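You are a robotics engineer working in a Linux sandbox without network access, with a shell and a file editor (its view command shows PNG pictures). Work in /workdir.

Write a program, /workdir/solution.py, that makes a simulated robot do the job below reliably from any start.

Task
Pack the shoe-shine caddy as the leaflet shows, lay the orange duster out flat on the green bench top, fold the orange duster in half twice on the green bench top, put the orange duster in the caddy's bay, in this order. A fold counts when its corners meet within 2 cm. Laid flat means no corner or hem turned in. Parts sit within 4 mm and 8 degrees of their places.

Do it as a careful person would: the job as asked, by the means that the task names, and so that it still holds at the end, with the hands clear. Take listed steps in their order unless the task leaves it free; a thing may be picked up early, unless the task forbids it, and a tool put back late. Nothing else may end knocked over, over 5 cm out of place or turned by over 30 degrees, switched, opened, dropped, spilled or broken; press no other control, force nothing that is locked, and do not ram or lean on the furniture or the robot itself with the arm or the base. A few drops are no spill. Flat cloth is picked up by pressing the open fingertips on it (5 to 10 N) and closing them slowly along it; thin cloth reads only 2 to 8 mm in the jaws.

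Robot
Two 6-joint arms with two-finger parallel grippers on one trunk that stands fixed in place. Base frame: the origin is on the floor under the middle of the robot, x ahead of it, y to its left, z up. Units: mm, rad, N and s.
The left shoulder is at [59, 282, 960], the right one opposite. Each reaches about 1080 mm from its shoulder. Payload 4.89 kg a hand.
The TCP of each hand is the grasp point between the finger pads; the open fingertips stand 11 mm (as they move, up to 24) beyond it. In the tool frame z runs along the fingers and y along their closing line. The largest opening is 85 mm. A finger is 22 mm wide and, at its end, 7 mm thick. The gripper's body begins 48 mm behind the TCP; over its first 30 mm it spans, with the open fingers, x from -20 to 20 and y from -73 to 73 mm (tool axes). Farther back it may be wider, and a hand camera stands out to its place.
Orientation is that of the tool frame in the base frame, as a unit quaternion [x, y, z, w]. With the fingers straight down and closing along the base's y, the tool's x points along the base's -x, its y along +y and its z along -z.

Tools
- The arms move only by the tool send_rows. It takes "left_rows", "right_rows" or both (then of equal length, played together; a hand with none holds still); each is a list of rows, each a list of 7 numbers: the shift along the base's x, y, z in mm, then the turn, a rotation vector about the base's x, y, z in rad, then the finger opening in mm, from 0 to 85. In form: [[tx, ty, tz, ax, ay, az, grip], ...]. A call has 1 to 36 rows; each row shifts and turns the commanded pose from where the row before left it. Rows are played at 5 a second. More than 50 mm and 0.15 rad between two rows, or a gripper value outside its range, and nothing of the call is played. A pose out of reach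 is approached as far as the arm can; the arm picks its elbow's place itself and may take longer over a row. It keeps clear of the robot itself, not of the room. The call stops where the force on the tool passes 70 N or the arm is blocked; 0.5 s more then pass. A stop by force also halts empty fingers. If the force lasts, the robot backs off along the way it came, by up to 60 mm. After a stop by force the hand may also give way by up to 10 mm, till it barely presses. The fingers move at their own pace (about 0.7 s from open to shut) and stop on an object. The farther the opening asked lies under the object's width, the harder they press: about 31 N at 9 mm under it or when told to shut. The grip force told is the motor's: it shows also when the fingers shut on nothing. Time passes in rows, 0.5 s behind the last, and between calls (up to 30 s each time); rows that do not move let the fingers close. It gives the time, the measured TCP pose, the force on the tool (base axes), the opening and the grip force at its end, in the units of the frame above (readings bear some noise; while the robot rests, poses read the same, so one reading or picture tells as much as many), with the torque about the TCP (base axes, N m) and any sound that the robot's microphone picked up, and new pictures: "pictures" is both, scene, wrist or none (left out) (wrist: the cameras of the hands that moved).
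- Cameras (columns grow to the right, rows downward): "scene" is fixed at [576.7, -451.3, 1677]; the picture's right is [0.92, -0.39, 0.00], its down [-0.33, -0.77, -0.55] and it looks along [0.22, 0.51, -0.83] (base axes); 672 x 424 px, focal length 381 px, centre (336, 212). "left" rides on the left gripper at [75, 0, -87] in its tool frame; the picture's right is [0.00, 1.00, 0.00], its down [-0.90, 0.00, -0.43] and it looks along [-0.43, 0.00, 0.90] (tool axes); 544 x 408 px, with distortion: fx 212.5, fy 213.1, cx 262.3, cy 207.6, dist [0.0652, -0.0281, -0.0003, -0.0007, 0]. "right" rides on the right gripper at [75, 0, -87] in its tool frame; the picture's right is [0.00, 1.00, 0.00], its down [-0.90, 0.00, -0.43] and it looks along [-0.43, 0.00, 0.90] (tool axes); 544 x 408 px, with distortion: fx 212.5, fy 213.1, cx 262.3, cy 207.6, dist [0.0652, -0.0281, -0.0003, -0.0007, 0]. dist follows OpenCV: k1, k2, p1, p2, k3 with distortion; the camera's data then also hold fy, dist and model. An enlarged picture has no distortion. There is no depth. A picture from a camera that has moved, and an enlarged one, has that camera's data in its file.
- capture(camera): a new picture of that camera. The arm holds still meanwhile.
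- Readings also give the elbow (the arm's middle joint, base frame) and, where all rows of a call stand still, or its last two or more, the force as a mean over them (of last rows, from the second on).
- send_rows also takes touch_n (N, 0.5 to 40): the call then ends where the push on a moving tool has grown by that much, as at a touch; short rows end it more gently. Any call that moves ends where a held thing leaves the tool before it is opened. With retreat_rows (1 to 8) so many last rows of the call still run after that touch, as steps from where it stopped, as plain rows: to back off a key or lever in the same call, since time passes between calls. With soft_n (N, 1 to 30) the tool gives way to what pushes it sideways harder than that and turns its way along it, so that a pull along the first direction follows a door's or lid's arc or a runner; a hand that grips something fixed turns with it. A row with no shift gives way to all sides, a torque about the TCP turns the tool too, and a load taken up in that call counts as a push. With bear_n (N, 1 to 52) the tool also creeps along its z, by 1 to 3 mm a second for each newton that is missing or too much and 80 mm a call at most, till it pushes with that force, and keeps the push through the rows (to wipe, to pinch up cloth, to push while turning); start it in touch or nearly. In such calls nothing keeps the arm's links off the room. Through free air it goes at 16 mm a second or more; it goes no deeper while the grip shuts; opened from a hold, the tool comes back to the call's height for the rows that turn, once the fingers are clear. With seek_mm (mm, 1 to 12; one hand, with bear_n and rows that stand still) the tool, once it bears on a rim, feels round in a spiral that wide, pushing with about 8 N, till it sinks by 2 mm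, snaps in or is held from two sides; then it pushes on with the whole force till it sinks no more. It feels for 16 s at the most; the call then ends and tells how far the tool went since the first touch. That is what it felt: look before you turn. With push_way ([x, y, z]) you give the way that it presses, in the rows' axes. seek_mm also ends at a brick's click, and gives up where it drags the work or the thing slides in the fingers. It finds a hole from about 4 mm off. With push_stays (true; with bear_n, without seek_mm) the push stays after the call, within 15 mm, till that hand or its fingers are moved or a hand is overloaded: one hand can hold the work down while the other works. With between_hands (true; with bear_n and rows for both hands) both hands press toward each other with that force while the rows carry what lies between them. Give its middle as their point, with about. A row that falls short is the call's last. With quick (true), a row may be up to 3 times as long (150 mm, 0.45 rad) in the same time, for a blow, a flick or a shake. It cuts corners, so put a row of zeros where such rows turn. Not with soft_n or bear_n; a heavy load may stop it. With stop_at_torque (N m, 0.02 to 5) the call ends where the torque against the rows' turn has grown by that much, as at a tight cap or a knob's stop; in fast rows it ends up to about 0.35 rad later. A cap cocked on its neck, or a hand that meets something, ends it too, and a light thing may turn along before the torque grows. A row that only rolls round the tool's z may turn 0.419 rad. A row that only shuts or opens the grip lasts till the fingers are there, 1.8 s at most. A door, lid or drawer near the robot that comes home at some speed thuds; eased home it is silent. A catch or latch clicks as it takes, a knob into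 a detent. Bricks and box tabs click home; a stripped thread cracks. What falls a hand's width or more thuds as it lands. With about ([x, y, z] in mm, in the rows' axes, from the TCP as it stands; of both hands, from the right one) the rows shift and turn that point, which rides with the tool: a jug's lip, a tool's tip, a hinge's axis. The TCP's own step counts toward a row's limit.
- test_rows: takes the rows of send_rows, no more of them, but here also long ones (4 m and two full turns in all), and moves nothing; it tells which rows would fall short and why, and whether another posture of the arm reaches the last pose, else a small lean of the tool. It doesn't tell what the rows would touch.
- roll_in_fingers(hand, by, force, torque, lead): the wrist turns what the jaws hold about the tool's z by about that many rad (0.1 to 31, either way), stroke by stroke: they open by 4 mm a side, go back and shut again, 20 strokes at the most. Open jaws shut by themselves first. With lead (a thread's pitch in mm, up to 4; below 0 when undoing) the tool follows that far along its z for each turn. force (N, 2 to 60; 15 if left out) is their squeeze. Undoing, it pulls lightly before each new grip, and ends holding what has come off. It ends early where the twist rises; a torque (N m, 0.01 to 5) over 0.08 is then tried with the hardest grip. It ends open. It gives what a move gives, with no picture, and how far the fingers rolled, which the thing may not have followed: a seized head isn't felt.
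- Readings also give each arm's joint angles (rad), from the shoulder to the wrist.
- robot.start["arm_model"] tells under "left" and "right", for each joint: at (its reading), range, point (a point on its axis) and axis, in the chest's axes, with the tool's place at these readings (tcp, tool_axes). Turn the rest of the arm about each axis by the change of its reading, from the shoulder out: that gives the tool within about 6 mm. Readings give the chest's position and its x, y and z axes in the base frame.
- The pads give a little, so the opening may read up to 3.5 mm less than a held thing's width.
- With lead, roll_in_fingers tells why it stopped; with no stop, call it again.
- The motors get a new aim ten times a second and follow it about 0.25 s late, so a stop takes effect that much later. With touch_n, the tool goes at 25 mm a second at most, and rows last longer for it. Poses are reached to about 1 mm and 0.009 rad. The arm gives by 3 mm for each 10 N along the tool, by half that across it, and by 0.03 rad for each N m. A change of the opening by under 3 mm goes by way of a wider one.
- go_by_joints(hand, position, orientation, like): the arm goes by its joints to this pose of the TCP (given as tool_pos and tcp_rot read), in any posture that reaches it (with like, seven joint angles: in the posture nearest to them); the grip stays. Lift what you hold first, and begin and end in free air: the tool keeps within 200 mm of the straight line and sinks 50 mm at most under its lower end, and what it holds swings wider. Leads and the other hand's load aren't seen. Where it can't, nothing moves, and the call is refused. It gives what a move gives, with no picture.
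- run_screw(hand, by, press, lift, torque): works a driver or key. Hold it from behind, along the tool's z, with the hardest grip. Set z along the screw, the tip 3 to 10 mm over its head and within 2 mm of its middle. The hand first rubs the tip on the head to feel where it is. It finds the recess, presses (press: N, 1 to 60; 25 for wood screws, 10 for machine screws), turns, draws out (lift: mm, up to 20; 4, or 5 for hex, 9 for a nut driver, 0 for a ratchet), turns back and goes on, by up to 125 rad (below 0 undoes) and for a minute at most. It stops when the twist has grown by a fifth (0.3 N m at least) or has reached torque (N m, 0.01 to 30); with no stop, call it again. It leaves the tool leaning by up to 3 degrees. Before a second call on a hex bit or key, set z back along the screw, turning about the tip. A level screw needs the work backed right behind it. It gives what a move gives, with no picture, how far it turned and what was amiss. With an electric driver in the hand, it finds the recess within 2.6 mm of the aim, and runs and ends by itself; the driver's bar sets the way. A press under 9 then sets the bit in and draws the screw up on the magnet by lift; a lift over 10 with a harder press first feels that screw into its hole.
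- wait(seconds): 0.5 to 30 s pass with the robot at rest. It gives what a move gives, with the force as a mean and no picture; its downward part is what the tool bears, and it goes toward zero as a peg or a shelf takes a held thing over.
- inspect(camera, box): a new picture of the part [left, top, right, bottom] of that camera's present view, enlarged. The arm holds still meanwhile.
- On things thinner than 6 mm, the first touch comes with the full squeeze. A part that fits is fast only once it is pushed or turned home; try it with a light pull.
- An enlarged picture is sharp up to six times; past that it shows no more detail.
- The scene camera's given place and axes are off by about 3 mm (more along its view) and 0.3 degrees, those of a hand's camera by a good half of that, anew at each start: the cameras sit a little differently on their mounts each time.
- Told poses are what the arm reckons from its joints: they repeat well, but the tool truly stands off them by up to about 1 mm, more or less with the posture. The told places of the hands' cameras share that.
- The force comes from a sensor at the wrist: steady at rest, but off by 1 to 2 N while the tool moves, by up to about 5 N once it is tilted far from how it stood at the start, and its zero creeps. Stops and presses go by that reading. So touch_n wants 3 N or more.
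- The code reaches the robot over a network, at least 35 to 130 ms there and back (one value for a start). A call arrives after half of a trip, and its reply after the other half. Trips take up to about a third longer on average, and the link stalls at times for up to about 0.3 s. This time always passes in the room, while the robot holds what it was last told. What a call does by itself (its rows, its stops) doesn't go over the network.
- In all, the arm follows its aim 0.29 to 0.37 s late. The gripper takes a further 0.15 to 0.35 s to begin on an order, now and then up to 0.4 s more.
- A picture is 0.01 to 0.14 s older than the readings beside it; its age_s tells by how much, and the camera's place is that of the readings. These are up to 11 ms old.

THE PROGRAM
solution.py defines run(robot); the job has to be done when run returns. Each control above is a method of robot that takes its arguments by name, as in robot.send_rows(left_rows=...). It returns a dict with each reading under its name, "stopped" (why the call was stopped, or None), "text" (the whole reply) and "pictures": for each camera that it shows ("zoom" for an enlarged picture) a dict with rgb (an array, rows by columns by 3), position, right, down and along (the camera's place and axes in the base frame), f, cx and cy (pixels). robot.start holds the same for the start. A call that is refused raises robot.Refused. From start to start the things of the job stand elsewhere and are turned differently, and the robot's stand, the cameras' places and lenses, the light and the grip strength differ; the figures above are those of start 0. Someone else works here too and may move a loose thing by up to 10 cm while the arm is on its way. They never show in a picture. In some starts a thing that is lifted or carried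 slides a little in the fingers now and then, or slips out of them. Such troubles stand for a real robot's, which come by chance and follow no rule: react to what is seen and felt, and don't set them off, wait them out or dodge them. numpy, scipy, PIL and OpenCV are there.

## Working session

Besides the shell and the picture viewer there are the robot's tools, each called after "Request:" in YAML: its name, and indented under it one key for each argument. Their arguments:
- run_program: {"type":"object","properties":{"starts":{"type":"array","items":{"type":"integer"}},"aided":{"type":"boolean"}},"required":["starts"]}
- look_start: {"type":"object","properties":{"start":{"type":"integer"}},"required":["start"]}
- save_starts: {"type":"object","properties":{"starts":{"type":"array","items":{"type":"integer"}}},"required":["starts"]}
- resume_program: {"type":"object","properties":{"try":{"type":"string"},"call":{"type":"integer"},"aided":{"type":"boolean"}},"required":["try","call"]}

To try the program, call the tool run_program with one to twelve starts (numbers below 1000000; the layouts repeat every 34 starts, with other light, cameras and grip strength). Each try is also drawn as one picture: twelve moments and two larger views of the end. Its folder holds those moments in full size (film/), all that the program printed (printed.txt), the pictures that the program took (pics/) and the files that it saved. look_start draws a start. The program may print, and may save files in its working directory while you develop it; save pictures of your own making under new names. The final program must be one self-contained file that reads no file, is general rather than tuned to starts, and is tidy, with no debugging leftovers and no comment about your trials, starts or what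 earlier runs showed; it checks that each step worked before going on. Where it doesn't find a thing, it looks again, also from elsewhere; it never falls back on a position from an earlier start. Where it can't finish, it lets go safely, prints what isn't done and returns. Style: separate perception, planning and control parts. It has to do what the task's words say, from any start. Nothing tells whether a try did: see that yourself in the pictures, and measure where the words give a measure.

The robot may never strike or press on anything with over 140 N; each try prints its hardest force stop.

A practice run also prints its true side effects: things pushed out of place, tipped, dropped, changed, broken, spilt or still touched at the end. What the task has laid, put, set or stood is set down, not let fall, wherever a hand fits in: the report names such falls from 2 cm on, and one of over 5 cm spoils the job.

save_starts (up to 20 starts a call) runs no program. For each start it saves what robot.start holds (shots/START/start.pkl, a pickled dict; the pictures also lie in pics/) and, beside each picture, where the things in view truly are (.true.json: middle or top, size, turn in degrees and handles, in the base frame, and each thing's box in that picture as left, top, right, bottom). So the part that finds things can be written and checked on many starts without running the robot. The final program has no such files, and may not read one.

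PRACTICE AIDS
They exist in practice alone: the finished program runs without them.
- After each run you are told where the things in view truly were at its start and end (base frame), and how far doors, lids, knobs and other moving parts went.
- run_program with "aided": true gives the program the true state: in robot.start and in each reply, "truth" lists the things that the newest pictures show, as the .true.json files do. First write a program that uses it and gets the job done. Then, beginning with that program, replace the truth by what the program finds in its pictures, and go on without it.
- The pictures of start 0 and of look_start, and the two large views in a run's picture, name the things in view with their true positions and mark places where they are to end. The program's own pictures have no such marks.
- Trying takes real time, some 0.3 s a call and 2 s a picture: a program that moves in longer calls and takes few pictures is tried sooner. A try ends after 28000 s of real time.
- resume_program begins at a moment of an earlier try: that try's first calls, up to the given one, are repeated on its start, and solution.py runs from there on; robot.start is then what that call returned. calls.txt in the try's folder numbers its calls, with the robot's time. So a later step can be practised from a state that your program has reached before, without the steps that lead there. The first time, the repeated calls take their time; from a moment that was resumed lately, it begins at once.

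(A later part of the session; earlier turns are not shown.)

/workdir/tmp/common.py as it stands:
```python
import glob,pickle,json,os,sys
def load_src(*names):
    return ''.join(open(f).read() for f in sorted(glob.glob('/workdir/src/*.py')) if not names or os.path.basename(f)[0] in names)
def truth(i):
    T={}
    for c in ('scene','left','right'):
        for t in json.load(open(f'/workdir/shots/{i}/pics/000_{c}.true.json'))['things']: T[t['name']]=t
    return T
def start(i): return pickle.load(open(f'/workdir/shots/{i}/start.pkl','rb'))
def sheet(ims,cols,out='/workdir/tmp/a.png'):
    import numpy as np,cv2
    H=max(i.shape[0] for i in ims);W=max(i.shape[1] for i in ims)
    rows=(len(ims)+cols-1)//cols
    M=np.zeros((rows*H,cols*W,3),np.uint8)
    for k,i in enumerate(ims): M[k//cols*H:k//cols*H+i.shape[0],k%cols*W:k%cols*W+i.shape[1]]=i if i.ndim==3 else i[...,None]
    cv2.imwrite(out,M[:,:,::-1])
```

```bash
cd /workdir; cat src/f_cloth_plan.py src/j_cloth.py
```

```text
# ======================================================================================
# Planning: the duster
# ======================================================================================

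SIDES = {"left": 1.0, "right": -1.0}
CLOTH_Z = BENCH_Z + 2
ALONG_HEM = 13.0  # from a corner to the middle of the fingers that take it


def fingers_at(arm, point, yaw, width=0.0, lean=(0.0, 0.0), level=False):
    """The pose with the fingertips at a point, leant outward no more than the reach asks for; or None.
    With level, it leans only so that both fingertips stay equally high."""
    outward = unit((point - arm.base)[:2])
    way = heading(yaw) * np.sign(heading(yaw) @ outward) if level else outward
    for extra in np.arange(0, 0.62 if level else 1.1, 0.05):
        pose = Pose(np.zeros(3), yaw, lean + extra * way)
        low_corner = FINGER_HALF * abs(pose.rot[2, 0]) * UP
        pose = pose.moved(point + low_corner - fingertip(width) * pose.rot[:, 2])
        if arm.reaches(pose) and arm.solve(pose)[0][2] > 0.42:
            return pose
    return None


def tip_of(pose, width=0.0):
    return pose.pos + fingertip(width) * pose.rot[:, 2]


def paths_are_clear(arms, scene, paths, width, margin=4.0):
    """Whether hands that go through their poses in step keep clear of each other and of the things."""
    if any(pose is None for path in paths.values() for pose in path):
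        return False
    fixed = [(frame, piece) for frame, piece in scene.things() + scene.room() + [TRUNK] if piece is not BENCH_TOP]
    for poses in zip(*paths.values()):
        poses = dict(zip(paths, poses))
        for hand, pose in poses.items():
            second = arms[other(hand)]
            pieces = arm_pieces(second, poses.get(other(hand)) or parked_pose(second, scene))
            crowded = len(poses) > 1 and np.linalg.norm((pose.pos - second.base)[:2]) < 315
            if crowded or clearance(arms[hand], pose, width, fixed + pieces) < margin:
                return False
    return True


def leaning_cost(paths):
    return sum(max(pose.lean @ pose.lean for pose in path) for path in paths.values())


@dataclass(frozen=True, eq=False)
class Pinch:
    """A hold on the duster: the jaws close along `inward`, from a hem or fold at `edge` into the cloth."""
    edge: np.ndarray
    inward: np.ndarray
    opening: float = 36.0
    outside: float = 0.0  # how far beyond the edge the outer pad comes down
    force: float = 7.0
    even: bool = False  # whether both fingertips move as the jaws close; else the inner one stays

    @property
    def taken(self):
        """The length of cloth that ends up between the pads."""
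        return self.opening - self.outside

    def poses(self, arm, z=CLOTH_Z):
        """The poses that set the open fingertips on it, the camera on one side or the other."""
        point = at(self.edge + (self.opening / 2 - self.outside) * self.inward, z)
        yaws = (wound(arm, Pose(point, angle_of(self.inward) + turn)).yaw for turn in (np.pi / 2, -np.pi / 2))
        poses = (fingers_at(arm, point, yaw, self.opening, level=True) for yaw in yaws)
        return [pose for pose in poses if pose and hover(arm, pose)]


@dataclass
class Handling:
    """One hand or two pinch the duster and take it along their paths."""
    pinches: dict
    grips: dict
    paths: dict
    cost: float

    @property
    def force(self):
        return max(pinch.force for pinch in self.pinches.values())


def best_handling(arms, scene, pinches, paths_for, width=0.0):
    """The easiest way to take these pinches along paths_for(grips), or None."""
    handlings = []
    for poses in itertools.product(*(pinch.poses(arms[hand]) for hand, pinch in pinches.items())):
        grips = dict(zip(pinches, poses))
        paths = paths_for(grips)
        whole = {hand: [hover(arms[hand], grips[hand]), grips[hand], *paths[hand]] for hand in grips}
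        if paths_are_clear(arms, scene, whole, max(width, *(pinch.opening for pinch in pinches.values()))):
            cost = sum(6 * grips[hand].lean @ grips[hand].lean + max(strain(arms[hand], pose) for pose in path) / 8
                       for hand, path in whole.items())
            handlings.append(Handling(pinches, grips, paths, cost + leaning_cost(paths)))
    return min(handlings, key=lambda handling: handling.cost, default=None)


@dataclass(frozen=True, eq=False)
class Site:
    """A free square of the bench, on which the duster is drawn out."""
    middle: np.ndarray
    yaw: float

    # Where the fingertips pass as they draw it toward the robot or away: ahead of the middle, and over the bench.
    INWARD = ((175, 285), (95, 215), (15, 130), (-65, 55), (-125, 14))
    OUTWARD = tuple((20 - ahead, height) for ahead, height in INWARD)

    def point(self, ahead, left, height):
        return at(self.middle + turn2(self.yaw) @ (ahead, left), BENCH_Z + height)

    def paths(self, arms, yaws, span, stations):
        """Each hand's poses through some stations, the two a span apart."""
        return {hand: [fingers_at(arms[hand], self.point(ahead, SIDES[hand] * span / 2, height), yaw)
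                       for ahead, height in stations] for hand, yaw in yaws.items()}


def find_sites(arms, scene, near):
    """Sites that both hands can work on, the best first; those beside `near` are liked better."""
    half = DUSTER_SIDE / 2
    rim = Prism(half, half, 0, 0).rim(0)[:, :2]
    rim = np.linspace(rim, np.roll(rim, 1, 0), 7).reshape(-1, 2)
    roomy = []
    for middle in Grid(scene.bench + half, scene.bench + BENCH_SIZE - half, 25.0).points(0)[..., :2].reshape(-1, 2):
        for yaw in (-0.5, -0.25, 0.0, 0.25, 0.5) if abs(middle[1]) < 520 and 400 < middle[0] < 900 else ():
            points = middle + rim @ turn2(yaw).T
            if scene.on_bench(points, 40).all():
                points = np.c_[points, np.full(len(points), BENCH_Z + 10)]
                room = min(piece.distance(into(frame, points)).min() for frame, piece in scene.things())
                if room > 35:
                    roomy.append((Site(middle, yaw), room))

    def cost(site, room):
        far = max(np.linalg.norm((site.point(half, SIDES[hand] * half, 0) - arms[hand].base)[:2]) for hand in HANDS)
        close = min(np.linalg.norm((site.point(-half, SIDES[hand] * half, 0) - arms[hand].base)[:2]) for hand in HANDS)
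        across = np.prod(into(scene.caddy, [at(site.middle, 0), at(near, 0)])[:, 1]) < 0
        return (max(far - 840, 0) ** 2 + max(400 - close, 0) ** 2) / 100 ** 2 + (max(90 - room, 0) / 50) ** 2 + 1.5 * across + site.yaw ** 2

    for site, _ in sorted(roomy, key=lambda one: cost(*one)):
        yaws = {hand: site.yaw - SIDES[hand] * np.pi / 2 for hand in HANDS}
        if paths_are_clear(arms, scene, site.paths(arms, yaws, DUSTER_SIDE, site.INWARD + site.OUTWARD), 40, 15):
            yield site


def corner_pinch(corner, toward, **how):
    """The pinch at a corner that has the hem leading toward a point along the pads, and that hem's way."""
    hems = [turn2(turn) @ corner.inward for turn in (np.pi / 4, -np.pi / 4)]
    inward, along = sorted(hems, key=lambda hem: hem @ (toward - corner.tip))
    if corner.before @ corner.after > 0.5 or corner.score < 0.15:
        along = left_of(corner.inward) * np.sign(left_of(corner.inward) @ (toward - corner.tip))
        return Pinch(corner.tip, corner.inward, opening=44.0), along
    return Pinch(corner.tip + ALONG_HEM * along, inward, **how), along


def plan_spread(arms, scene, site, left, right):
    """Lift the duster by two corners till it hangs over the site; also gives the stations to draw it
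    out by, so that the side which was up stays up."""
    (pinch_left, hem_left), (pinch_right, hem_right) = corner_pinch(left, right.tip), corner_pinch(right, left.tip)
    hems = {"left": -hem_left, "right": hem_right}
    draw = site.INWARD if cross2(pinch_left.inward + pinch_right.inward, left.tip - right.tip) > 0 else site.OUTWARD

    def paths_for(grips):
        tips = {hand: tip_of(pose)[:2] for hand, pose in grips.items()}
        middle, line = (tips["left"] + tips["right"]) / 2, tips["left"] - tips["right"]
        turn = wrap(site.yaw + np.pi / 2 - angle_of(line))
        goal = site.point(draw[0][0], 0, 0)
        paths = {hand: [] for hand in HANDS}
        for share, height in ((0, 60), (0.1, 200), (0.3, 290), (0.55, 300), (0.8, 300), (1, draw[0][1])):
            for hand in HANDS:
                point = middle + share * (goal[:2] - middle) + SIDES[hand] * turn2(share * turn) @ line / 2
                yaw = grips[hand].yaw + share * (turn + wrap(angle_of(line) - angle_of(hems[hand])))
                paths[hand].append(fingers_at(arms[hand], at(point, BENCH_Z + height), yaw))
        return paths

    return best_handling(arms, scene, {"left": pinch_left, "right": pinch_right}, paths_for), draw


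def pair_promise(duster, a, b):
    """How likely two tips are to be the ends of one hem, and to leave the duster flat when spread."""
    distance = np.linalg.norm(a.tip - b.tip)
    if distance < 95:
        return 0.0
    ends = [np.linalg.norm(duster.outline - corner.tip, axis=1).argmin() for corner in (a, b)]
    around = abs(wrap(ends[0] - ends[1], len(duster.outline)))
    one_hem = abs(around - DUSTER_SIDE) < 25 and distance > 0.85 * around
    return ((0.06 + a.score) * (0.06 + b.score) * min(distance / 180, 1.0)
            * (3.0 if one_hem else 0.05 if distance > DUSTER_SIDE + 15 else 1.0))


def plan_spreads(arms, scene, site, duster, drawn):
    """Two-handed spreads that can be done, the most promising first. The duster was last drawn along
    `drawn`; what trailed then is more likely a true hem than what was held."""
    def promise(a, b):
        trailing = np.clip((duster.middle - (a.tip + b.tip) / 2) @ drawn / 130, -1, 1)
        return pair_promise(duster, a, b) * (1 + 0.4 * unit(a.tip - b.tip) @ across) * 2.0 ** trailing

    across = left_of(heading(site.yaw))
    pairs = [(a, b) for a, b in itertools.permutations(duster.corners[:8], 2)
             if unit(a.tip - b.tip) @ across > -0.3 and promise(a, b) > 0]
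    for left, right in sorted(pairs, key=lambda pair: -promise(*pair))[:24]:
        handling, draw = plan_spread(arms, scene, site, left, right)
        if handling:
            yield handling, draw


def plan_move(arms, scene, site, pinch):
    """Take the duster up with one hand and draw it out over the site, passing over the bay if need be."""
    def paths_for(grips):
        (hand, grip), = grips.items()
        points = [at(pinch.edge, BENCH_Z + 80), at(pinch.edge, BENCH_Z + 330)]
        if np.prod(into(scene.caddy, [at(site.middle, 0), points[0]])[:, 1]) < 0:
            side = np.sign(into(scene.caddy, points[0])[1])
            points += [out_of(scene.caddy, (-120, y, 400)) for y in (190 * side, 0, -190 * side)]
        points += [site.point(ahead, 0, height) for ahead, height in ((175, 360), *site.INWARD)]
        return {hand: [fingers_at(arms[hand], point, grip.yaw) for point in points]}

    handlings = (best_handling(arms, scene, {hand: pinch}, paths_for) for hand in HANDS)
    return min(filter(None, handlings), key=lambda handling: handling.cost, default=None)


STROKE = (8.0, 78.0)  # the opening before and after


def plan_stroke(arms, scene, edge, way, force=5.0):
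    """One fingertip holds the duster down while the other smooths it out along a way and over its edge."""
    shut, wide = STROKE
    pinch = Pinch(edge - (wide - shut - 4) * way, -way, shut, force=force)

    def paths_for(grips):
        (hand, grip), = grips.items()
        return {hand: [grip.moved(at((wide - shut) / 2 * way, fingertip(wide) - fingertip(shut)))]}

    handlings = (best_handling(arms, scene, {hand: pinch}, paths_for, wide) for hand in HANDS)
    return min(filter(None, handlings), key=lambda handling: handling.cost, default=None)


@dataclass(frozen=True)
class FoldStyle:
    opening: float
    force: float
    inset: float
    low: float  # the fingertips' height as they let go
    pitch: float
    sweep: float


FOLDS = [FoldStyle(38, 7, 30, 12, 0.6, 20), FoldStyle(50, 9, 0, 14, 0.6, 20)]


def fold_path(arm, grip, way, style):
    """Lift the duster by its middle line till both halves hang, and draw it out along a way."""
    middle = tip_of(grip, style.opening)[:2]
    stations = ((0, 50, 0), (-40, 110, 0), (-100, 145, 0), (-45, 105, 0.3), (20, 48, 0.7), (68, style.low, 1))
    return [fingers_at(arm, at(middle + ahead * way, CLOTH_Z + height), grip.yaw, lean=-style.pitch * share * way)
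            for ahead, height, share in stations]


def plan_fold(arms, scene, duster, folds_done):
    """Both hands take the middle line for the first fold, one hand for the second. Also gives the way drawn."""
    style, plans = FOLDS[folds_done], []
    for start in range(4):
        a, b, c, d = np.roll(duster.tips, -start, 0)
        ends = [(a + d) / 2, (b + c) / 2]
        line = unit(ends[1] - ends[0])
        if folds_done == 0:
            choices = [dict(zip(hands, (ends[0] + style.inset * line, ends[1] - style.inset * line)))
                       for hands in (HANDS, HANDS[::-1])]
        else:
            short_end = np.linalg.norm(b - a) < np.linalg.norm(c - b)
            choices = [{hand: np.mean(ends, 0)} for hand in HANDS if short_end]
        way = left_of(line)
        for spots in choices:
            pinches = {hand: Pinch(spot, way, style.opening, style.opening / 2, style.force, even=True)
                       for hand, spot in spots.items()}
            handling = best_handling(arms, scene, pinches, lambda grips: {
                hand: fold_path(arms[hand], grip, way, style) for hand, grip in grips.items()})
            if handling:
                plans.append((handling, way))
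    return min(plans, key=lambda plan: plan[0].cost, default=(None, None))


STOW = dict(opening=50.0, outside=8.0, force=10.0)


def plan_stow(arms, scene, duster, spine_way):
    """Take the folded duster by the side of its last fold, which lies toward spine_way, into the bay."""
    sides = np.stack([duster.tips, np.roll(duster.tips, -1, 0)], 1)
    spine = max(sides, key=lambda side: side.mean(0) @ spine_way)
    pinch = Pinch(spine.mean(0), left_of(unit(spine[1] - spine[0])), **STOW)
    free = DUSTER_SIDE / 2 + 5 - pinch.taken
    handlings = []
    for hand, sense in itertools.product(HANDS, (1, -1)):
        def paths_for(grips):
            turn = wrap(yaw_of(scene.caddy) - sense * np.pi / 2 - angle_of(pinch.inward))
            draw = ((-85, 170), (-85, CADDY_FLOOR + free), (-45, CADDY_FLOOR + 0.65 * free),
                    (-5, CADDY_FLOOR + 0.33 * free), (free - 75, CADDY_FLOOR + 14))
            points = [out_of(scene.caddy, (BAY.middle[0], sense * y, z)) for y, z in draw]
            start = tip_of(grips[hand])
            lift = [(at(start[:2] + ahead * pinch.inward, BENCH_Z + z), 0) for ahead, z in ((35, 50), (70, 110), (70, 170))]
            over = [((lift[-1][0] + points[0]) / 2, 0.5)]
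            return {hand: [fingers_at(arms[hand], point, grips[hand].yaw + share * turn)
                           for point, share in lift + over + [(point, 1) for point in points]]}

        handlings.append(best_handling(arms, scene, {hand: pinch}, paths_for))
    return min(filter(None, handlings), key=lambda handling: handling.cost, default=None)


# ======================================================================================
# The job: the duster
# ======================================================================================

class Folder:
    """Lays the duster flat, folds it twice and puts it in the bay."""

    SPREADS = 8

    def __init__(self, place):
        self.place, self.hands, self.scene, self.arms = place, place.hands, place.scene, place.arms
        self.last_seen = out_of(self.scene.caddy, (-30, 290, 0))[:2]
        self.site = None
        self.drawn = np.zeros(2)

    def look(self, near=None, z=CLOTH_Z):
        """Find the duster, first where it should be."""
        spots = [self.last_seen if near is None else near]
        spots += [out_of(self.scene.caddy, (x, y, 0))[:2] for x, y in
                  ((-30, 290), (-30, -290), (-60, 0), (-30, 560), (220, 400), (-30, -480), (220, -380))]
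        for spot in spots:
            for distance in (420, 490):
                hand = self.place.nearer_hand(spot)
                aim = spot + 0.1 * distance * unit(self.arms[hand].base[:2] - spot)
                sights = self.place.look(hand, aim, distance) or self.place.look(other(hand), aim, distance)
                duster = find_duster(sights[0], self.scene, z) if sights else None
                if duster is None:
                    break
                self.last_seen = spot = duster.middle
                if duster.whole or distance > 420:
                    note("seen", None, duster)
                    return duster
        raise Trouble("the duster is not to be seen")

    def press_down(self, openings, force):
        for _ in range(3):
            self.hands.work_jaws({hand: [opening] * 4 for hand, opening in openings.items()}, bear_n=force, push_way=[0, 0, -1])
            if min(self.hands.force(hand)[2] for hand in openings) > 0.6 * force:
                break

    def set_fingertips(self, handling):
        """Press the fingertips on the cloth, as far apart as each pinch begins."""
        hands, grips = self.hands, handling.grips
        openings = {hand: pinch.opening for hand, pinch in handling.pinches.items()}
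        note("plan", None, handling)
        self.place.bring({hand: hover(self.arms[hand], grip) for hand, grip in grips.items()}, max(openings.values()))
        hands.move({hand: [grip.moved(25 * UP)] for hand, grip in grips.items()}, opening=openings)
        hands.move({hand: [grip.moved(3 * UP)] for hand, grip in grips.items()}, step=8, touch_n=10)
        self.press_down(openings, handling.force)

    def slide_jaws(self, inwards, first, last, force):
        """Change the openings while pressing down, the inner fingertip staying where it is."""
        rows = {}
        for hand, inward in inwards.items():
            widths = np.linspace(first[hand], last, 2 + int(max(abs(last - one) for one in first.values()) / 10))
            rows[hand] = np.array([[*inward * (a - b) / 2, fingertip(b) - fingertip(a), 0, 0, 0, b]
                                   for a, b in zip(widths, widths[1:])])
        self.hands.send(rows, bear_n=force, push_way=[0, 0, -1])

    def take(self, handling):
        """Press the open fingertips on the cloth and close them along it."""
        hands, pinches = self.hands, handling.pinches
        self.set_fingertips(handling)
        self.slide_jaws({hand: pinch.inward * (not pinch.even) for hand, pinch in pinches.items()},
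                        {hand: pinch.opening for hand, pinch in pinches.items()}, 0, handling.force)
        note("closed", None, handling)
        for _ in range(3):
            hands.send({hand: np.tile([0, 0, 0.6, 0, 0, 0, 0], (4, 1)) for hand in pinches})
            note("closed", None, handling)
            if min(hands.squeeze(hand) for hand in pinches) > 12:
                break
        note("pinched", None, handling)
        self.check_hold(pinches)

    def smooth(self, edge, way, **how):
        handling = plan_stroke(self.arms, self.scene, edge, way, **how)
        if handling:
            hand, = handling.grips
            self.set_fingertips(handling)
            self.slide_jaws({hand: -way}, {hand: STROKE[0]}, STROKE[1], handling.force)
            self.place.rise(hand, 70)

    def check_hold(self, hands):
        if min(self.hands.width(hand) for hand in hands) < 0.8:
            raise Trouble("the duster is not in the jaws")

    def carry(self, paths, step=35):
        self.place.follow(paths, step=step, rest=2)
        self.check_hold(paths)

    def release(self, ways, sweep, opening=28.0):
        """Open the jaws and sweep on, so that the hindmost finger unrolls what was pinched."""
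        self.hands.work_jaws({hand: [opening] * 2 for hand in ways})
        paths = {}
        for hand, way in ways.items():
            pose = self.hands.pose(hand)
            tip = tip_of(pose, opening)
            paths[hand] = [fingers_at(self.arms[hand], tip + at(ahead * way, rise), pose.yaw, opening, pose.lean) or pose
                           for ahead, rise in ((sweep, 0), (sweep + 8, 25), (sweep, 90))]
        self.hands.move(paths, step=18)

    def let_go(self):
        """Set down whatever the jaws still hold, and lift the hands clear."""
        holding = [hand for hand in HANDS if self.hands.opening[hand] == 0]
        if any(self.hands.width(hand) > 0.8 for hand in holding):
            hand = max(holding, key=self.hands.width)
            self.hands.work_jaws({other(hand): [40, 40]})
            if self.hands.pose(hand).pos[2] > BENCH_Z + 60:
                self.place.rise(other(hand), 60)
                self.place.park(other(hand))
                path = self.site.paths(self.arms, {hand: self.hands.pose(hand).yaw}, 0, self.site.INWARD[2:])
                self.hands.move({hand: list(filter(None, path[hand]))}, step=35)
        self.hands.work_jaws({hand: [40, 40] for hand in HANDS})
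        for hand in HANDS:
            if self.hands.pose(hand).pos[2] < BENCH_Z + 100:
                self.place.rise(hand, 80)

    def stretch(self, yaws, station):
        """Draw the hands apart till the cloth between them is taut; gives their span then."""
        hands, site = self.hands, self.site
        across = at(left_of(heading(site.yaw)), 0)

        def span():
            return (tip_of(hands.pose("left")) - tip_of(hands.pose("right"))) @ across

        def pull():
            return (hands.force("right") - hands.force("left")) @ across / 2

        slack = pull()
        for _ in range(6):
            paths = site.paths(self.arms, yaws, min(span() + 90, 375), [station])
            if span() > 370 or not paths_are_clear(self.arms, self.scene, paths, 0):
                break
            hands.move(paths, step=2.5, touch_n=3)
            hands.work_jaws({hand: [0, 0, 0] for hand in HANDS})
            note("stretch", None, span(), pull(), slack)
            self.check_hold(HANDS)
            if pull() - slack > 1.5:
                return span() - (pull() - slack - 1.0) / 0.6
        return span()

    def spread(self, handling, draw):
        site = self.site
        self.take(handling)
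        self.carry(handling.paths)
        yaws = {hand: path[-1].yaw for hand, path in handling.paths.items()}
        span = self.stretch(yaws, draw[0])
        for narrower in np.arange(0, span, 20):
            paths = site.paths(self.arms, yaws, span - narrower, draw)
            if paths_are_clear(self.arms, self.scene, paths, 30):
                self.carry(paths)
                self.drawn = heading(site.yaw) * np.sign(draw[-1][0])
                self.release({hand: self.drawn for hand in HANDS}, SPREAD_SWEEP)
                return
        raise Trouble("no room to draw the duster out")

    def move_over(self, duster, chance):
        """Take the duster up by some spot of its edge, and draw it out over the site."""
        outline = duster.outline
        for i in chance.integers(len(outline), size=30):
            pinch = Pinch(outline[i], left_of(unit(outline[(i + 12) % len(outline)] - outline[i - 12])), 50.0)
            if handling := plan_move(self.arms, self.scene, self.site, pinch):
                self.take(handling)
                self.carry(handling.paths)
                self.release({hand: -heading(self.site.yaw) for hand in handling.grips}, 0)
                return
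        raise Trouble("the duster can't be taken up")

    def flatten(self):
        chance, best, stale = np.random.default_rng(0), 0.0, 0
        duster = self.look()
        self.site = self.site or next(find_sites(self.arms, self.scene, duster.middle), None)
        if self.site is None:
            raise Trouble("no room to lay the duster out")
        note("site", None, self.site)
        for _ in range(self.SPREADS):
            if duster.flat:
                return duster
            best, stale = (duster.share, 0) if duster.share > min(best + 0.03, 0.85) else (best, stale + 1)
            try:
                spreads = list(itertools.islice(plan_spreads(self.arms, self.scene, self.site, duster, self.drawn), 2))
                if spreads and stale < 4:
                    self.spread(*spreads[-1 if stale == 2 else 0])
                else:
                    best = 0.0
                    self.move_over(duster, chance)
            except Trouble as trouble:
                print(f"duster: {trouble}; looking again")
                self.let_go()
            duster = self.look(self.site.middle)
        raise Trouble("the duster does not lie flat")

    def fold(self, duster, folds_done):
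        """Fold the duster in half; gives it as it then lies, and the way that the flap went."""
        handling, way = plan_fold(self.arms, self.scene, duster, folds_done)
        if handling is None:
            raise Trouble("no way to fold the duster where it lies")
        self.take(handling)
        self.carry(handling.paths, step=25)
        note("laid", None, handling)
        self.release({hand: way for hand in handling.grips}, FOLDS[folds_done].sweep, 20)
        return self.look(duster.middle), way

    def stow(self, duster, way):
        handling = plan_stow(self.arms, self.scene, duster, way)
        if handling is None:
            raise Trouble("no way to take the duster to the bay")
        self.take(handling)
        self.carry(handling.paths, step=25)
        note("laid", None, handling)
        self.release({hand: unit((path[-1].pos - path[-3].pos)[:2]) for hand, path in handling.paths.items()}, STOW_SWEEP)
        return self.look(out_of(self.scene.caddy, at(BAY.middle, 0))[:2], BENCH_Z + CADDY_FLOOR + 6)


SPREAD_SWEEP, STOW_SWEEP = 20.0, 10.0
```

Request:
resume_program:
  try: "026_start2"
  call: 17
  aided: true

```text
start 2: the program ran to its end; ended at 127 s after 49 calls; force stops 0; side effects: none; picture: runs/027_start2/film.png
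truly, at the start (base frame, mm): black wax tin middle [794.0, -361.0, 753.0], turned -137.0 degrees; brown wax tin middle [656.0, -253.0, 753.0], turned -10.0 degrees; cream wax tin middle [1048.0, -280.0, 753.0], turned -107.0 degrees; black dauber middle [892.0, -260.0, 768.0], turned 122.0 degrees; brown dauber middle [695.0, -320.0, 768.0], turned 143.0 degrees; cream dauber middle [676.0, -435.0, 768.0], turned 160.0 degrees; blue cream pot middle [750.0, -489.0, 763.0], turned -116.0 degrees; red cream pot middle [625.0, -330.0, 763.0], turned 87.0 degrees; black buffing brush middle [774.0, -265.0, 758.0], turned 3.0 degrees; brown buffing brush middle [920.0, -412.0, 758.0], turned 37.0 degrees; orange duster middle [789.0, 240.0, 755.0], its own corners [[868.0, 308.0, 745.0], [863.0, 229.0, 741.0], [800.0, 120.0, 774.0], [672.0, 299.0, 745.0]], 37% lying open; green bench top top [930.0, 100.0, 740.0], turned -90.0 degrees; caddy's bay top [702.0, -10.0, 752.0], turned -90.0 degrees; shoe-shine caddy middle [795.0, -10.0, 758.0], turned -90.0 degrees
truly, at the end (base frame, mm): black wax tin middle [794.0, -361.0, 753.0], turned -137.0 degrees; brown wax tin middle [656.0, -253.0, 753.0], turned -10.0 degrees; cream wax tin middle [1048.0, -280.0, 753.0], turned -107.0 degrees; black dauber middle [892.0, -260.0, 768.0], turned 122.0 degrees; brown dauber middle [695.0, -320.0, 768.0], turned 143.0 degrees; cream dauber middle [676.0, -435.0, 768.0], turned 160.0 degrees; blue cream pot middle [750.0, -489.0, 763.0], turned -116.0 degrees; red cream pot middle [625.0, -330.0, 763.0], turned 87.0 degrees; black buffing brush middle [774.0, -265.0, 758.0], turned 3.0 degrees; brown buffing brush middle [920.0, -412.0, 758.0], turned 37.0 degrees; orange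 duster middle [796.0, 245.0, 751.0], its own corners [[841.0, 380.0, 745.0], [871.0, 232.0, 743.0], [823.0, 116.0, 743.0], [655.0, 292.0, 744.0]], 49% lying open; green bench top top [930.0, 100.0, 740.0], turned -90.0 degrees; caddy's bay top [702.0, -10.0, 752.0], turned -90.0 degrees; shoe-shine caddy middle [795.0, -10.0, 758.0], turned -90.0 degrees
```

```bash
cd /workdir; cat src/a_head.py src/g_control.py src/h_work.py src/c3_cloth.py exp/dev.py
```

```text
"""Pack the shoe-shine caddy, spread the duster, fold it twice and put it in the bay.

Layout of this file: known shapes, geometry, perception, planning, control, the job.
Lengths are in mm, angles in rad, all in the robot's base frame unless said otherwise.
"""
import itertools
from dataclasses import dataclass, field, replace
from functools import cached_property, lru_cache

import cv2
import numpy as np
from scipy import ndimage, optimize
from scipy.spatial.transform import Rotation

HANDS = ("left", "right")
UP = np.array([0.0, 0.0, 1.0])
BENCH_Z = 740.0


# ======================================================================================
# Control
# ======================================================================================

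class Trouble(Exception):
    """A step that did not go as planned."""


class NoWay(Trouble):
    """A move that was not begun, as nothing clear leads there."""


class Hands:
    """Moves the two hands along straight lines between poses and keeps their readings."""

    ROWS_A_CALL = 36

    def __init__(self, robot):
        self.robot = robot
        self.reading = robot.start
        self.arms = {hand: Arm(robot.start, hand) for hand in HANDS}
        self.mounts = {}
        self.opening = {hand: 0.0 if self.squeeze(hand) > 5 else min(self.width(hand), 85.0)
                        for hand in HANDS}

    def pose(self, hand):
        return self.arms[hand].pose_from(self.reading, hand)

    def width(self, hand):
        return self.reading[hand + "_gripper_width"]

    def squeeze(self, hand):
        return self.reading[hand + "_gripper_force"]

    def force(self, hand):
        return np.array(self.reading.get(hand + "_mean force", self.reading[hand + "_force"]))

    def send(self, rows, **options):
        """Play rows given by hand; tells why the robot stopped, or None."""
        count = len(next(iter(rows.values())))
        for first in range(0, count, self.ROWS_A_CALL):
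            part = {hand + "_rows": np.round(some[first:first + self.ROWS_A_CALL], 4).tolist()
                    for hand, some in rows.items()}
            self.reading = self.robot.send_rows(**part, **options)
            for hand in rows:
                self.opening[hand] = part[hand + "_rows"][-1][6]
            if self.reading["stopped"]:
                return self.reading["stopped"]
        return None

    def rows_along(self, paths, opening, step, rest):
        """Rows that take each hand through its poses, all hands in step."""
        poses = {hand: [self.pose(hand)] for hand in paths}
        for goals in zip(*paths.values()):
            legs = {hand: (poses[hand][-1], goal) for hand, goal in zip(paths, goals)}
            count = max(max(np.linalg.norm(b.pos - a.pos) / step, a.turn_to(b) / 0.14)
                        for a, b in legs.values())
            count = max(1, int(np.ceil(count)))
            for hand, (a, b) in legs.items():
                poses[hand] += [a.toward(b, (i + 1) / count) for i in range(count)]
        rows = {}
        for hand, line in poses.items():
            grip = opening.get(hand, self.opening[hand])
            line = line + [line[-1]] * rest
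            rows[hand] = np.array([[*(b.pos - a.pos), *Rotation.from_matrix(b.rot @ a.rot.T).as_rotvec(), grip]
                                   for a, b in zip(line, line[1:])])
        return rows

    def move(self, paths, opening=None, step=48.0, rest=0, **options):
        """Go through the poses given by hand; tells why the robot stopped, or None."""
        return self.send(self.rows_along(paths, opening or {}, step, rest), **options)

    def work_jaws(self, openings, **options):
        """Go through the openings given by hand, standing still."""
        return self.send({hand: np.array([[0, 0, 0, 0, 0, 0, w] for w in widths], float)
                          for hand, widths in openings.items()}, **options)

    def sight(self, hand, box=None):
        """What a hand's camera shows, all of it or a box enlarged."""
        if box is None:
            picture = self.robot.capture(camera=hand)["pictures"][hand]
        else:
            picture = self.robot.inspect(camera=hand, box=[int(v) for v in box])["pictures"]["zoom"]
        sight = Sight(picture, self.mounts.get(hand, np.eye(4)))
        for piece in finger_pieces(self.width(hand)):
            sight.cover(sight.hidden, out_of(self.pose(hand).frame, piece.corners))
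        return sight

    def close_up(self, hand, points):
        """An enlarged sight that takes in these points."""
        lens = self.robot.start["pictures"][hand]
        start = self.arms[hand].pose_from(self.robot.start, hand)
        view = View(lens)
        pixels = view.project(out_of(start.frame, into(self.pose(hand).frame, points)))
        low, high = np.clip([pixels.min(0), pixels.max(0)], 0, view.size)
        size = view.size * np.clip(((high - low) / view.size).max(), 0.2, 1.0)
        corner = np.clip((low + high - size) / 2, 0, view.size - size)
        return self.sight(hand, [*corner, *(corner + size)])


class Workplace:
    """Leads the hands round the things on the bench and keeps the scene up to date."""

    FREE_OF_FINGERS = (100, 0, 425, 243)

    def __init__(self, robot):
        self.hands = Hands(robot)
        self.arms = self.hands.arms
        self.scene = Scene([Part(kind, colour) for kind in LEAFLET_ORDER for colour in kind.colours])

    def obstacles(self, hand, but=None):
        """What a hand has to keep clear of once the other one is parked."""
        return obstacles_for(self.arms, self.scene, hand, but)

    def follow(self, paths, **options):
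        """Go through poses in free air."""
        stop = self.hands.move(paths, **options)
        if stop or any(np.linalg.norm(self.hands.pose(hand).pos - way[-1].pos) > 14 for hand, way in paths.items()):
            raise Trouble(stop or "a hand fell short of its goal")

    def lead(self, hand, goal, opening):
        """Take an empty hand to a pose, round the other one as it stands."""
        arm, start = self.arms[hand], self.hands.pose(hand)
        if np.linalg.norm(start.pos - goal.pos) < 3 and start.turn_to(goal) < 0.03:
            return
        obstacles = obstacles_for(self.arms, self.scene, hand, other_at=self.hands.pose(other(hand)))
        way = plan_way(arm, start, goal, max(opening, self.hands.width(hand)), obstacles)
        if way is None:
            raise NoWay(f"no clear way for the {hand} hand")
        self.follow({hand: way}, opening={hand: opening}, rest=1)

    def park(self, hand):
        self.lead(hand, parked_pose(self.arms[hand], self.scene), 85.0)

    def travel(self, hand, goal, opening=85.0):
        """Take an empty hand to a pose, the other one out of its way."""
        self.park(other(hand))
        self.lead(hand, goal, opening)

    def bring(self, goals, opening):
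        """Take one empty hand or both to their poses."""
        first, *second = sorted(goals, key=lambda hand: np.linalg.norm(self.hands.pose(hand).pos - goals[hand].pos))
        self.travel(first, goals[first], opening)
        for hand in second:
            self.lead(hand, goals[hand], opening)

    def rise(self, hand, by):
        """Draw a hand straight up, and toward its shoulder where it could not reach otherwise."""
        arm, pose = self.arms[hand], self.hands.pose(hand)
        inward = at(unit((arm.base - pose.pos)[:2]), 0)
        ways = [[pose.moved(30 * UP), pose.moved(by * UP + back * inward)] for back in (0, 15, -15, 40)]
        self.hands.move({hand: next((way for way in ways if arm.reaches(way[-1])), ways[0][:1])}, step=25)

    def go_to_look(self, hand, target, distance, turn=0.0):
        """Bring a hand's camera over a point; tells whether the arm can do that."""
        poses = look_poses(self.arms[hand], at(target, BENCH_Z), distance, self.obstacles(hand), turn)
        for pose in itertools.islice(poses, 0, 7, 3):
            try:
                self.travel(hand, pose)
                return True
            except NoWay:
                continue
        return False

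    def look(self, hand, target, distance, turn=0.0):
        """Sights from over a point: one, or none where the arm can't get there."""
        return [self.hands.sight(hand, self.FREE_OF_FINGERS)] if self.go_to_look(hand, target, distance, turn) else []

    def nearer_hand(self, xy):
        return min(HANDS, key=lambda hand: np.linalg.norm(self.arms[hand].base[:2] - xy[:2]) + 120 * (hand == "left"))

    def get_bearings(self):
        """Find the caddy, the bench and the leaflet from high above."""
        scene, sights = self.scene, []
        targets = [(540, -80), (720, -120), (450, -130), (600, 100), (850, 0)]
        while targets and scene.caddy is None:
            if self.go_to_look("right", targets.pop(0), 560, turn=-0.4):
                sights.append(self.hands.sight("right"))
                caddy, found = find_caddy(sights[-1]) or (None, 0.0)
                if found > 0.8:
                    scene.caddy = caddy
        if scene.caddy is None:
            raise Trouble("the caddy is not to be seen")
        for spot in ((170, 0, 0), (-100, -330, 0)):
            scene.bench = find_bench(sights)
            if self.go_to_look("right", out_of(scene.caddy, spot), 520, turn=-0.3):
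                sights.append(self.hands.sight("right"))
        scene.bench = find_bench(sights)
        scene.leaflet = min(filter(None, (find_leaflet(sight, scene) for sight in sights)),
                            key=lambda pieces: pieces[0][1].half_width, default=[])

    def calibrate(self, hand):
        """Learn how a hand's camera sits by looking at the caddy from several sides."""
        if hand in self.hands.mounts:
            return
        target = out_of(self.scene.caddy, (60, 0, 0))
        for _ in range(2):
            sights = [sight for distance, turn in ((260, -1.9), (400, 0.0), (260, 1.4))
                      for sight in self.look(hand, target, distance, turn)]
            mount, caddy, found = fit_mount(sights, self.scene.caddy)
            if len(sights) > 1 and found > 0.6:
                self.hands.mounts[hand], self.scene.caddy = mount, caddy
                return
            self.refind_caddy(hand)
        raise Trouble(f"the {hand} camera can't make out the caddy")

    def refind_caddy(self, hand):
        for distance, turn in ((480, 0.0), (560, 0.8)):
            if self.go_to_look(hand, out_of(self.scene.caddy, (-60, 0, 0)), distance, turn):
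                caddy, found = find_caddy(self.hands.sight(hand)) or (None, 0.0)
                if found > 0.65:
                    self.scene.caddy = caddy
                    return
        raise Trouble("the caddy is lost from sight")

    def check_parts(self, sight):
        """Forget the places of loose parts that the sight shows not to be there."""
        for part in self.scene.loose:
            shown = None if part.frame is None else top_shown(sight, part.kind, part.frame)
            if shown is not None and shown < 0.75:
                part.frame = None

    def survey(self):
        """Search the bench for the loose parts whose place is not known, beside the caddy first."""
        scene, sights = self.scene, []
        rounds = [[(-110, -260), (-110, -430), (70, -430), (220, -370), (90, -240)],
                  [(0, -330), (-100, 0), (120, 0), (300, -250), (-100, 260), (150, 260)]]
        for spots in rounds:
            for spot in spots:
                target = out_of(scene.caddy, at(spot, 0))
                hand = "right" if spot[1] <= 0 else "left"
                self.calibrate(hand)
                sights += self.look(hand, target, 400)
            for sight in sights:
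                self.check_parts(sight)
            find_parts(sights, scene)
            if not scene.missing:
                return

# ======================================================================================
# Perception: the duster
# ======================================================================================

def orangeness(rgb):
    """Above zero on the duster, below it on the green bench; half-way at the border."""
    rgb = rgb.astype(np.float32)
    return (rgb[..., 0] - 1.1 * rgb[..., 1]) / (rgb[..., 0] + rgb[..., 1] + 20.0)


@dataclass
class Corner:
    """A sharp tip of the duster's outline. Its two sides run from it in the outline's sense."""
    tip: np.ndarray
    before: np.ndarray
    after: np.ndarray
    score: float

    @property
    def inward(self):
        return unit(self.before + self.after)


def trace_outline(mask, grid):
    """The largest outline of a mask, anticlockwise in the base frame, a point each mm."""
    contours, _ = cv2.findContours(mask.astype(np.uint8), cv2.RETR_EXTERNAL, cv2.CHAIN_APPROX_NONE)
    if not contours:
        return None
    line = grid.place(max(contours, key=cv2.contourArea)[:, 0, ::-1])
    if len(line) < 50:
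        return None
    line = ndimage.gaussian_filter1d(line, 1.0, axis=0, mode="wrap")
    if cv2.contourArea(line.astype(np.float32), True) < 0:
        line = line[::-1]
    line = np.vstack([line, line[:1]])
    run = np.r_[0, np.cumsum(np.linalg.norm(np.diff(line, axis=0), axis=1))]
    marks = np.arange(0, run[-1], 1.0)
    return np.c_[np.interp(marks, run, line[:, 0]), np.interp(marks, run, line[:, 1])]


def fit_line(points):
    """A point of the line, its way from the first point to the last, and the misfit."""
    middle = points.mean(0)
    _, spread, axes = np.linalg.svd(points - middle, full_matrices=False)
    way = axes[0] * np.sign((points[-1] - points[0]) @ axes[0])
    return middle, way, spread[1] / np.sqrt(len(points))


def cross2(a, b):
    return a[..., 0] * b[..., 1] - a[..., 1] * b[..., 0]


def find_corners(outline):
    """The outline's tips, best first: sharp, square ones with straight sides score near 1."""
    count = len(outline)
    back, forth = np.roll(outline, 9, 0) - outline, np.roll(outline, -9, 0) - outline
    bend = np.pi - np.arctan2(cross2(forth, back), np.sum(forth * back, 1)) % (2 * np.pi)
    peaks = (bend == ndimage.maximum_filter1d(bend, 19, mode="wrap")) & (bend > 0.6)
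    corners = []
    for i in np.flatnonzero(peaks):
        sides = [outline[(i + sense * np.arange(4, 46)) % count] for sense in (-1, 1)]
        (a, way_a, _), (b, way_b, _) = [fit_line(side[:16]) for side in sides]
        if cross2(way_b, way_a) < 0.25:
            continue
        tip = a + way_a * cross2(b - a, way_b) / cross2(way_a, way_b)
        (_, before, misfit_a), (_, after, misfit_b) = [fit_line(side) for side in sides]
        opening = np.arctan2(cross2(after, before), after @ before)
        blunt = max(np.linalg.norm(outline - tip, axis=1).min() - 1.0, 0.0)
        skew = (opening - np.pi / 2) / (0.3 if opening > np.pi / 2 else 0.5)
        flaws = skew ** 2 + (blunt / 1.5) ** 2 + (misfit_a ** 2 + misfit_b ** 2) / 1.2 ** 2
        corners.append(Corner(tip if blunt < 3 else outline[i], before, after, float(1 / (1 + flaws))))
    return sorted(corners, key=lambda corner: -corner.score)



@dataclass
class Duster:
    """The duster as it shows from above."""
    outline: np.ndarray
    whole: bool  # whether the sight took in all of it

    @cached_property
    def share(self):
        """The part of its full area that it covers."""
        return cv2.contourArea(self.outline.astype(np.float32)) / DUSTER_SIDE ** 2

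    @cached_property
    def middle(self):
        return (self.outline.min(0) + self.outline.max(0)) / 2

    @cached_property
    def corners(self):
        return find_corners(self.outline)

    @cached_property
    def tips(self):
        """The outermost points toward the corners of the smallest box round it, anticlockwise."""
        angle = np.radians(cv2.minAreaRect(self.outline.astype(np.float32))[2])
        ways = heading(angle + np.pi / 4 + np.arange(4) * np.pi / 2)
        return self.outline[(self.outline @ ways).argmax(0)]

    @property
    def sides(self):
        return np.linalg.norm(np.roll(self.tips, -1, 0) - self.tips, axis=1)

    @property
    def diagonals(self):
        return np.linalg.norm(self.tips[:2] - self.tips[2:], axis=1)

    @property
    def flat(self):
        return (self.share > 0.96 and self.sides.min() > DUSTER_SIDE - 9
                and self.diagonals.min() > np.sqrt(2) * DUSTER_SIDE - 10)


def find_duster(sight, scene, z=BENCH_Z + 2):
    """The duster's outline on the level plane at height z, or None."""
    coarse = Grid(scene.bench - 20, scene.bench + BENCH_SIZE, 4.0)
    hidden = sight.hidden.copy()
    for frame, piece in scene.things():
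        if piece not in (BAY, *BAY_WALLS):
            sight.cover(hidden, out_of(frame, piece.corners))
    points = coarse.points(z)
    dye = sight.likeness["orange"] + sight.likeness["brown"] + sight.likeness["red"]
    orange = sight.shows(points, hidden) & (sight.sample(dye, points) > 0.5)
    cells = np.argwhere(largest_patch(ndimage.binary_opening(orange & scene.on_bench(points[..., :2]))))
    if len(cells) * coarse.step ** 2 < 3000:
        return None
    grid = Grid(coarse.place(cells.min(0)) - 120, coarse.place(cells.max(0)) + 120, 1.0)
    points = grid.points(z)
    shown = sight.shows(points, hidden)
    dyed = sight.sample(dye, points) > 0.5
    dyed = largest_patch(ndimage.binary_opening(dyed & shown & scene.on_bench(points[..., :2], -3), iterations=2))
    mask = ndimage.binary_dilation(dyed, iterations=4) & (orangeness(sight.sample(sight.rgb, points)) > 0.03)
    mask = ndimage.binary_opening(ndimage.binary_fill_holes(mask))
    outline = trace_outline(mask, grid)
    cut = ndimage.binary_dilation(mask, iterations=3) & ~sight.shows(points)
    return None if outline is None else Duster(outline, not cut.any())

# ---------------- dev helpers ----------------
import time, pickle, os
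START=int(os.getcwd().split("start")[-1]) if "start" in os.getcwd() else 0
class Spy:
    """wraps the robot: logs calls, keeps truth and pictures"""
    def __init__(s,robot,verbose=True):
        s._r=robot; s.start=robot.start; s.Refused=robot.Refused; s.n=0; s.t0=time.time(); s.log=[]; s.hist=[]; s.verbose=verbose
        s.truth={t['name']:t for t in robot.start.get('truth',[])}; s.last=robot.start
    def __getattr__(s,name):
        f=getattr(s._r,name)
        def call(**k):
            r=f(**k); s.n+=1
            if 'left_tool_pos' in r: s.last=r
            s.hist.append((s.n,name,k,{a:b for a,b in r.items() if a!='pictures'}))
            s.truth.update({t['name']:t for t in r.get('truth',[])})
            for c,p in (r.get('pictures') or {}).items(): s.log.append((s.n,c,p,r.get('truth')))
            known=('left_','right_','clock','chest','left joints allow','right joints allow')
            extra=[l for l in r['text'].split('\n') if not l.startswith(known) and 'of its own' not in l and l.strip()]
            extra=[l for l in extra if 'changed by as much' not in l and 'stops so far' not in l and 'hardest press' not in l]
            if extra and s.verbose and name not in('capture','inspect'): print('      call',s.n,name,'|'.join(extra)[:75])
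            return r
        return call
    def save(s): pickle.dump(s.log,open('log.pkl','wb')); pickle.dump(s.hist,open('hist.pkl','wb'))
    def show(s,tag,*hs):
        l=s.last; print(f"[{s.n} t={l['clock']} real={time.time()-s.t0:.0f}]",tag,*[f"{h[0].upper()} {l[h+'_tool_pos']} F{l[h+'_force']} w{l[h+'_gripper_width']} gf{l[h+'_gripper_force']}" for h in hs])
    def duster(s,quiet=False):
        d=s.truth.get('orange duster')
        if d and not quiet:
            C=np.array(d['own_corners']); print('     duster own',C.astype(int).tolist(),'sides',np.linalg.norm(C-np.roll(C,-1,0),axis=1).astype(int).tolist(),'top',d['top_z'],'open',d['lies_open'])
        return d
_logf=open('dev.txt','a',buffering=1)
import builtins
def print(*a,**k): builtins.print(*a,**k,file=_logf)
```

```bash
cd /workdir; cat runs/027_start2/dev.txt; cat tmp/zs.py; python3 tmp/zs.py 4 400 027_start2
```

```text
[4 39] seen share 0.39/0.37 top 802 [ 78 177 194 206 231 222]   2:0.6 3:0.5 0:0.2 -:0.1 -:0.1
-- -80 0 50 9
set w50.8 g1 F9 z739.4 t49.5
14 w15.2 g2 F8 z742.4 t52.8
0 w4.8 g20 F8 z741.9 t54.8
lift w4.4 g20 F-0 z762.1 t56.3
-- 0 -50 60 16
set w61.6 g4 F12 z736.2 t73.9
14 w15.6 g4 F17 z742.1 t77.1
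0 w3.2 g20 F17 z741.9 t78.7
lift w3.2 g19 F-0 z756.6 t80.2
-- 80 50 50 9
set w51.6 g2 F9 z737.9 t93.8
14 w12.8 g1 F8 z741.6 t96.1
0 w3.2 g2 F11 z741.5 t102.0
waited w3.2 g3 F10 z741.5 t105.6
again w0.0 g8 F2 z741.8 t116.8
lift w0.0 g7 F1 z761.5 t118.1
[49 127] seen share 0.50/0.49 top 784 [207 193 211 116 275 238]   3:0.8 0:0.5 2:0.4 -:0.1
real 157.0728349685669
from common import *
import cv2,numpy as np
# zs.py cols w run...: sheet of the zoom pictures
cols,w=int(sys.argv[1]),int(sys.argv[2]); ims=[]
for r in sys.argv[3:]:
    r,_,sl=r.partition(':')
    for d in sorted(glob.glob(f'/workdir/runs/{r}')):
        Z=[p for n,c,p,t in pickle.load(open(d+'/log.pkl','rb')) if c=='zoom']
        Z=eval(f'Z[{sl or ":"}]')[:cols]
        ims+=[cv2.resize(p['rgb'],(w,w*3//4),interpolation=cv2.INTER_AREA) for p in Z]+[np.zeros((w*3//4,w,3),np.uint8)]*(cols-len(Z))
sheet(ims,cols)
```

```bash
cd /workdir; cat runs/026_start2/dev.txt; sed -n '74,125p' runs/026_start2/calls.txt | cut -c1-110
```

```text
[2 181] seen share 1.03/1.0 top 751 [266 268 271 268 374 385] flat  2:0.8 1:0.5 0:0.4 3:0.4
z [0 4 0 0] sides [273 265 265 272]
[8 206] closed w2.4 g4 F7 w2.4 g6 F7
[9 208] closed w2.4 g5 F3 w2.4 g6 F4
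[10 209] closed w2.4 g5 F2 w2.4 g7 F1
[11 211] closed w2.4 g5 F-1 w2.4 g7 F-0
[11 211] pinched r:- l:- w2.4 g5 lean0.4 w2.4 g7 lean0.0
[12 216] laid r w2.4 F[-0.5  1.6  0.2] l w2.4 F[-0.5 -1.   2.3]
[17 230] seen share 0.54/0.53 top 757 [279 131 277 139 304 314]   -:0.8 0:0.6 -:0.6 2:0.4
FOLD1 along -4 side -9 up 1 | along -3 side -7 up 6 [-0.9  0.5]
[22 248] closed w8.0 g3 F10
[23 249] closed w7.6 g2 F7
[24 251] closed w2.8 g17 F2
[24 251] pinched l:- w2.8 g17 lean0.0
[25 256] laid l w2.8 F[-0.1 -1.3  0.5]
[29 265] seen share 0.29/0.29 top 766 [141 130 150 136 191 203]   -:0.9 -:0.6 -:0.3 0:0.1 2:0.1
FOLD2 corner spread 56 [[14, -26, 1], [-4, -3, 3], [-12, 0, -2], [2, 28, -3]] [0.4 0.9]
[34 275] closed w6.4 g6 F9
[35 277] closed w5.6 g5 F6
[36 278] closed w5.2 g4 F3
[37 281] closed w1.2 g19 F3
[37 281] pinched l:- w1.2 g19 lean0.0
[39 290] laid l w0.8 F[-0.3 -0.8  0.2]
[44 302] seen share 0.42/0.19 top 808 [175 236 172 238 295 292]   -:0.3 -:0.3 -:0.2 -:0.2 -:0.1
STOWED corner spread 157 [[-44, -66, 8], [-36, -55, -7], [53, 47, -5], [27, 74, 4]]
real 169.30609011650085
74 167.5 s send_rows
75 169.9 s send_rows
76 175.1 s send_rows
77 179.7 s send_rows
78 179.8 s inspect
79 181.3 s send_rows
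80 181.4 s inspect
81 188.8 s send_rows
82 194.2 s send_rows
83 195.1 s send_rows
84 196.8 s send_rows
85 198.4 s send_rows
86 206.3 s send_rows
87 207.8 s send_rows
88 209.4 s send_rows
89 210.9 s send_rows
90 216.0 s send_rows
91 217.5 s send_rows
92 219.9 s send_rows
93 225.1 s send_rows
94 230.3 s send_rows
95 230.4 s inspect
96 234.4 s send_rows
97 235.3 s send_rows
98 237.0 s send_rows
99 239.6 s send_rows
100 247.5 s send_rows
101 249.1 s send_rows
102 251.3 s send_rows
103 256.1 s send_rows
104 257.6 s send_rows
105 260.0 s send_rows
106 264.8 s send_rows
107 264.9 s inspect
108 269.0 s send_rows
109 269.9 s send_rows
110 271.6 s send_rows
111 273.1 s send_rows
112 275.1 s send_rows
113 276.6 s send_rows
114 278.2 s send_rows
115 280.6 s send_rows
116 288.5 s send_rows
117 290.3 s send_rows
118 292.0 s send_rows
119 294.2 s send_rows
120 299.0 s send_rows
121 302.0 s send_rows
122 302.1 s inspect
```

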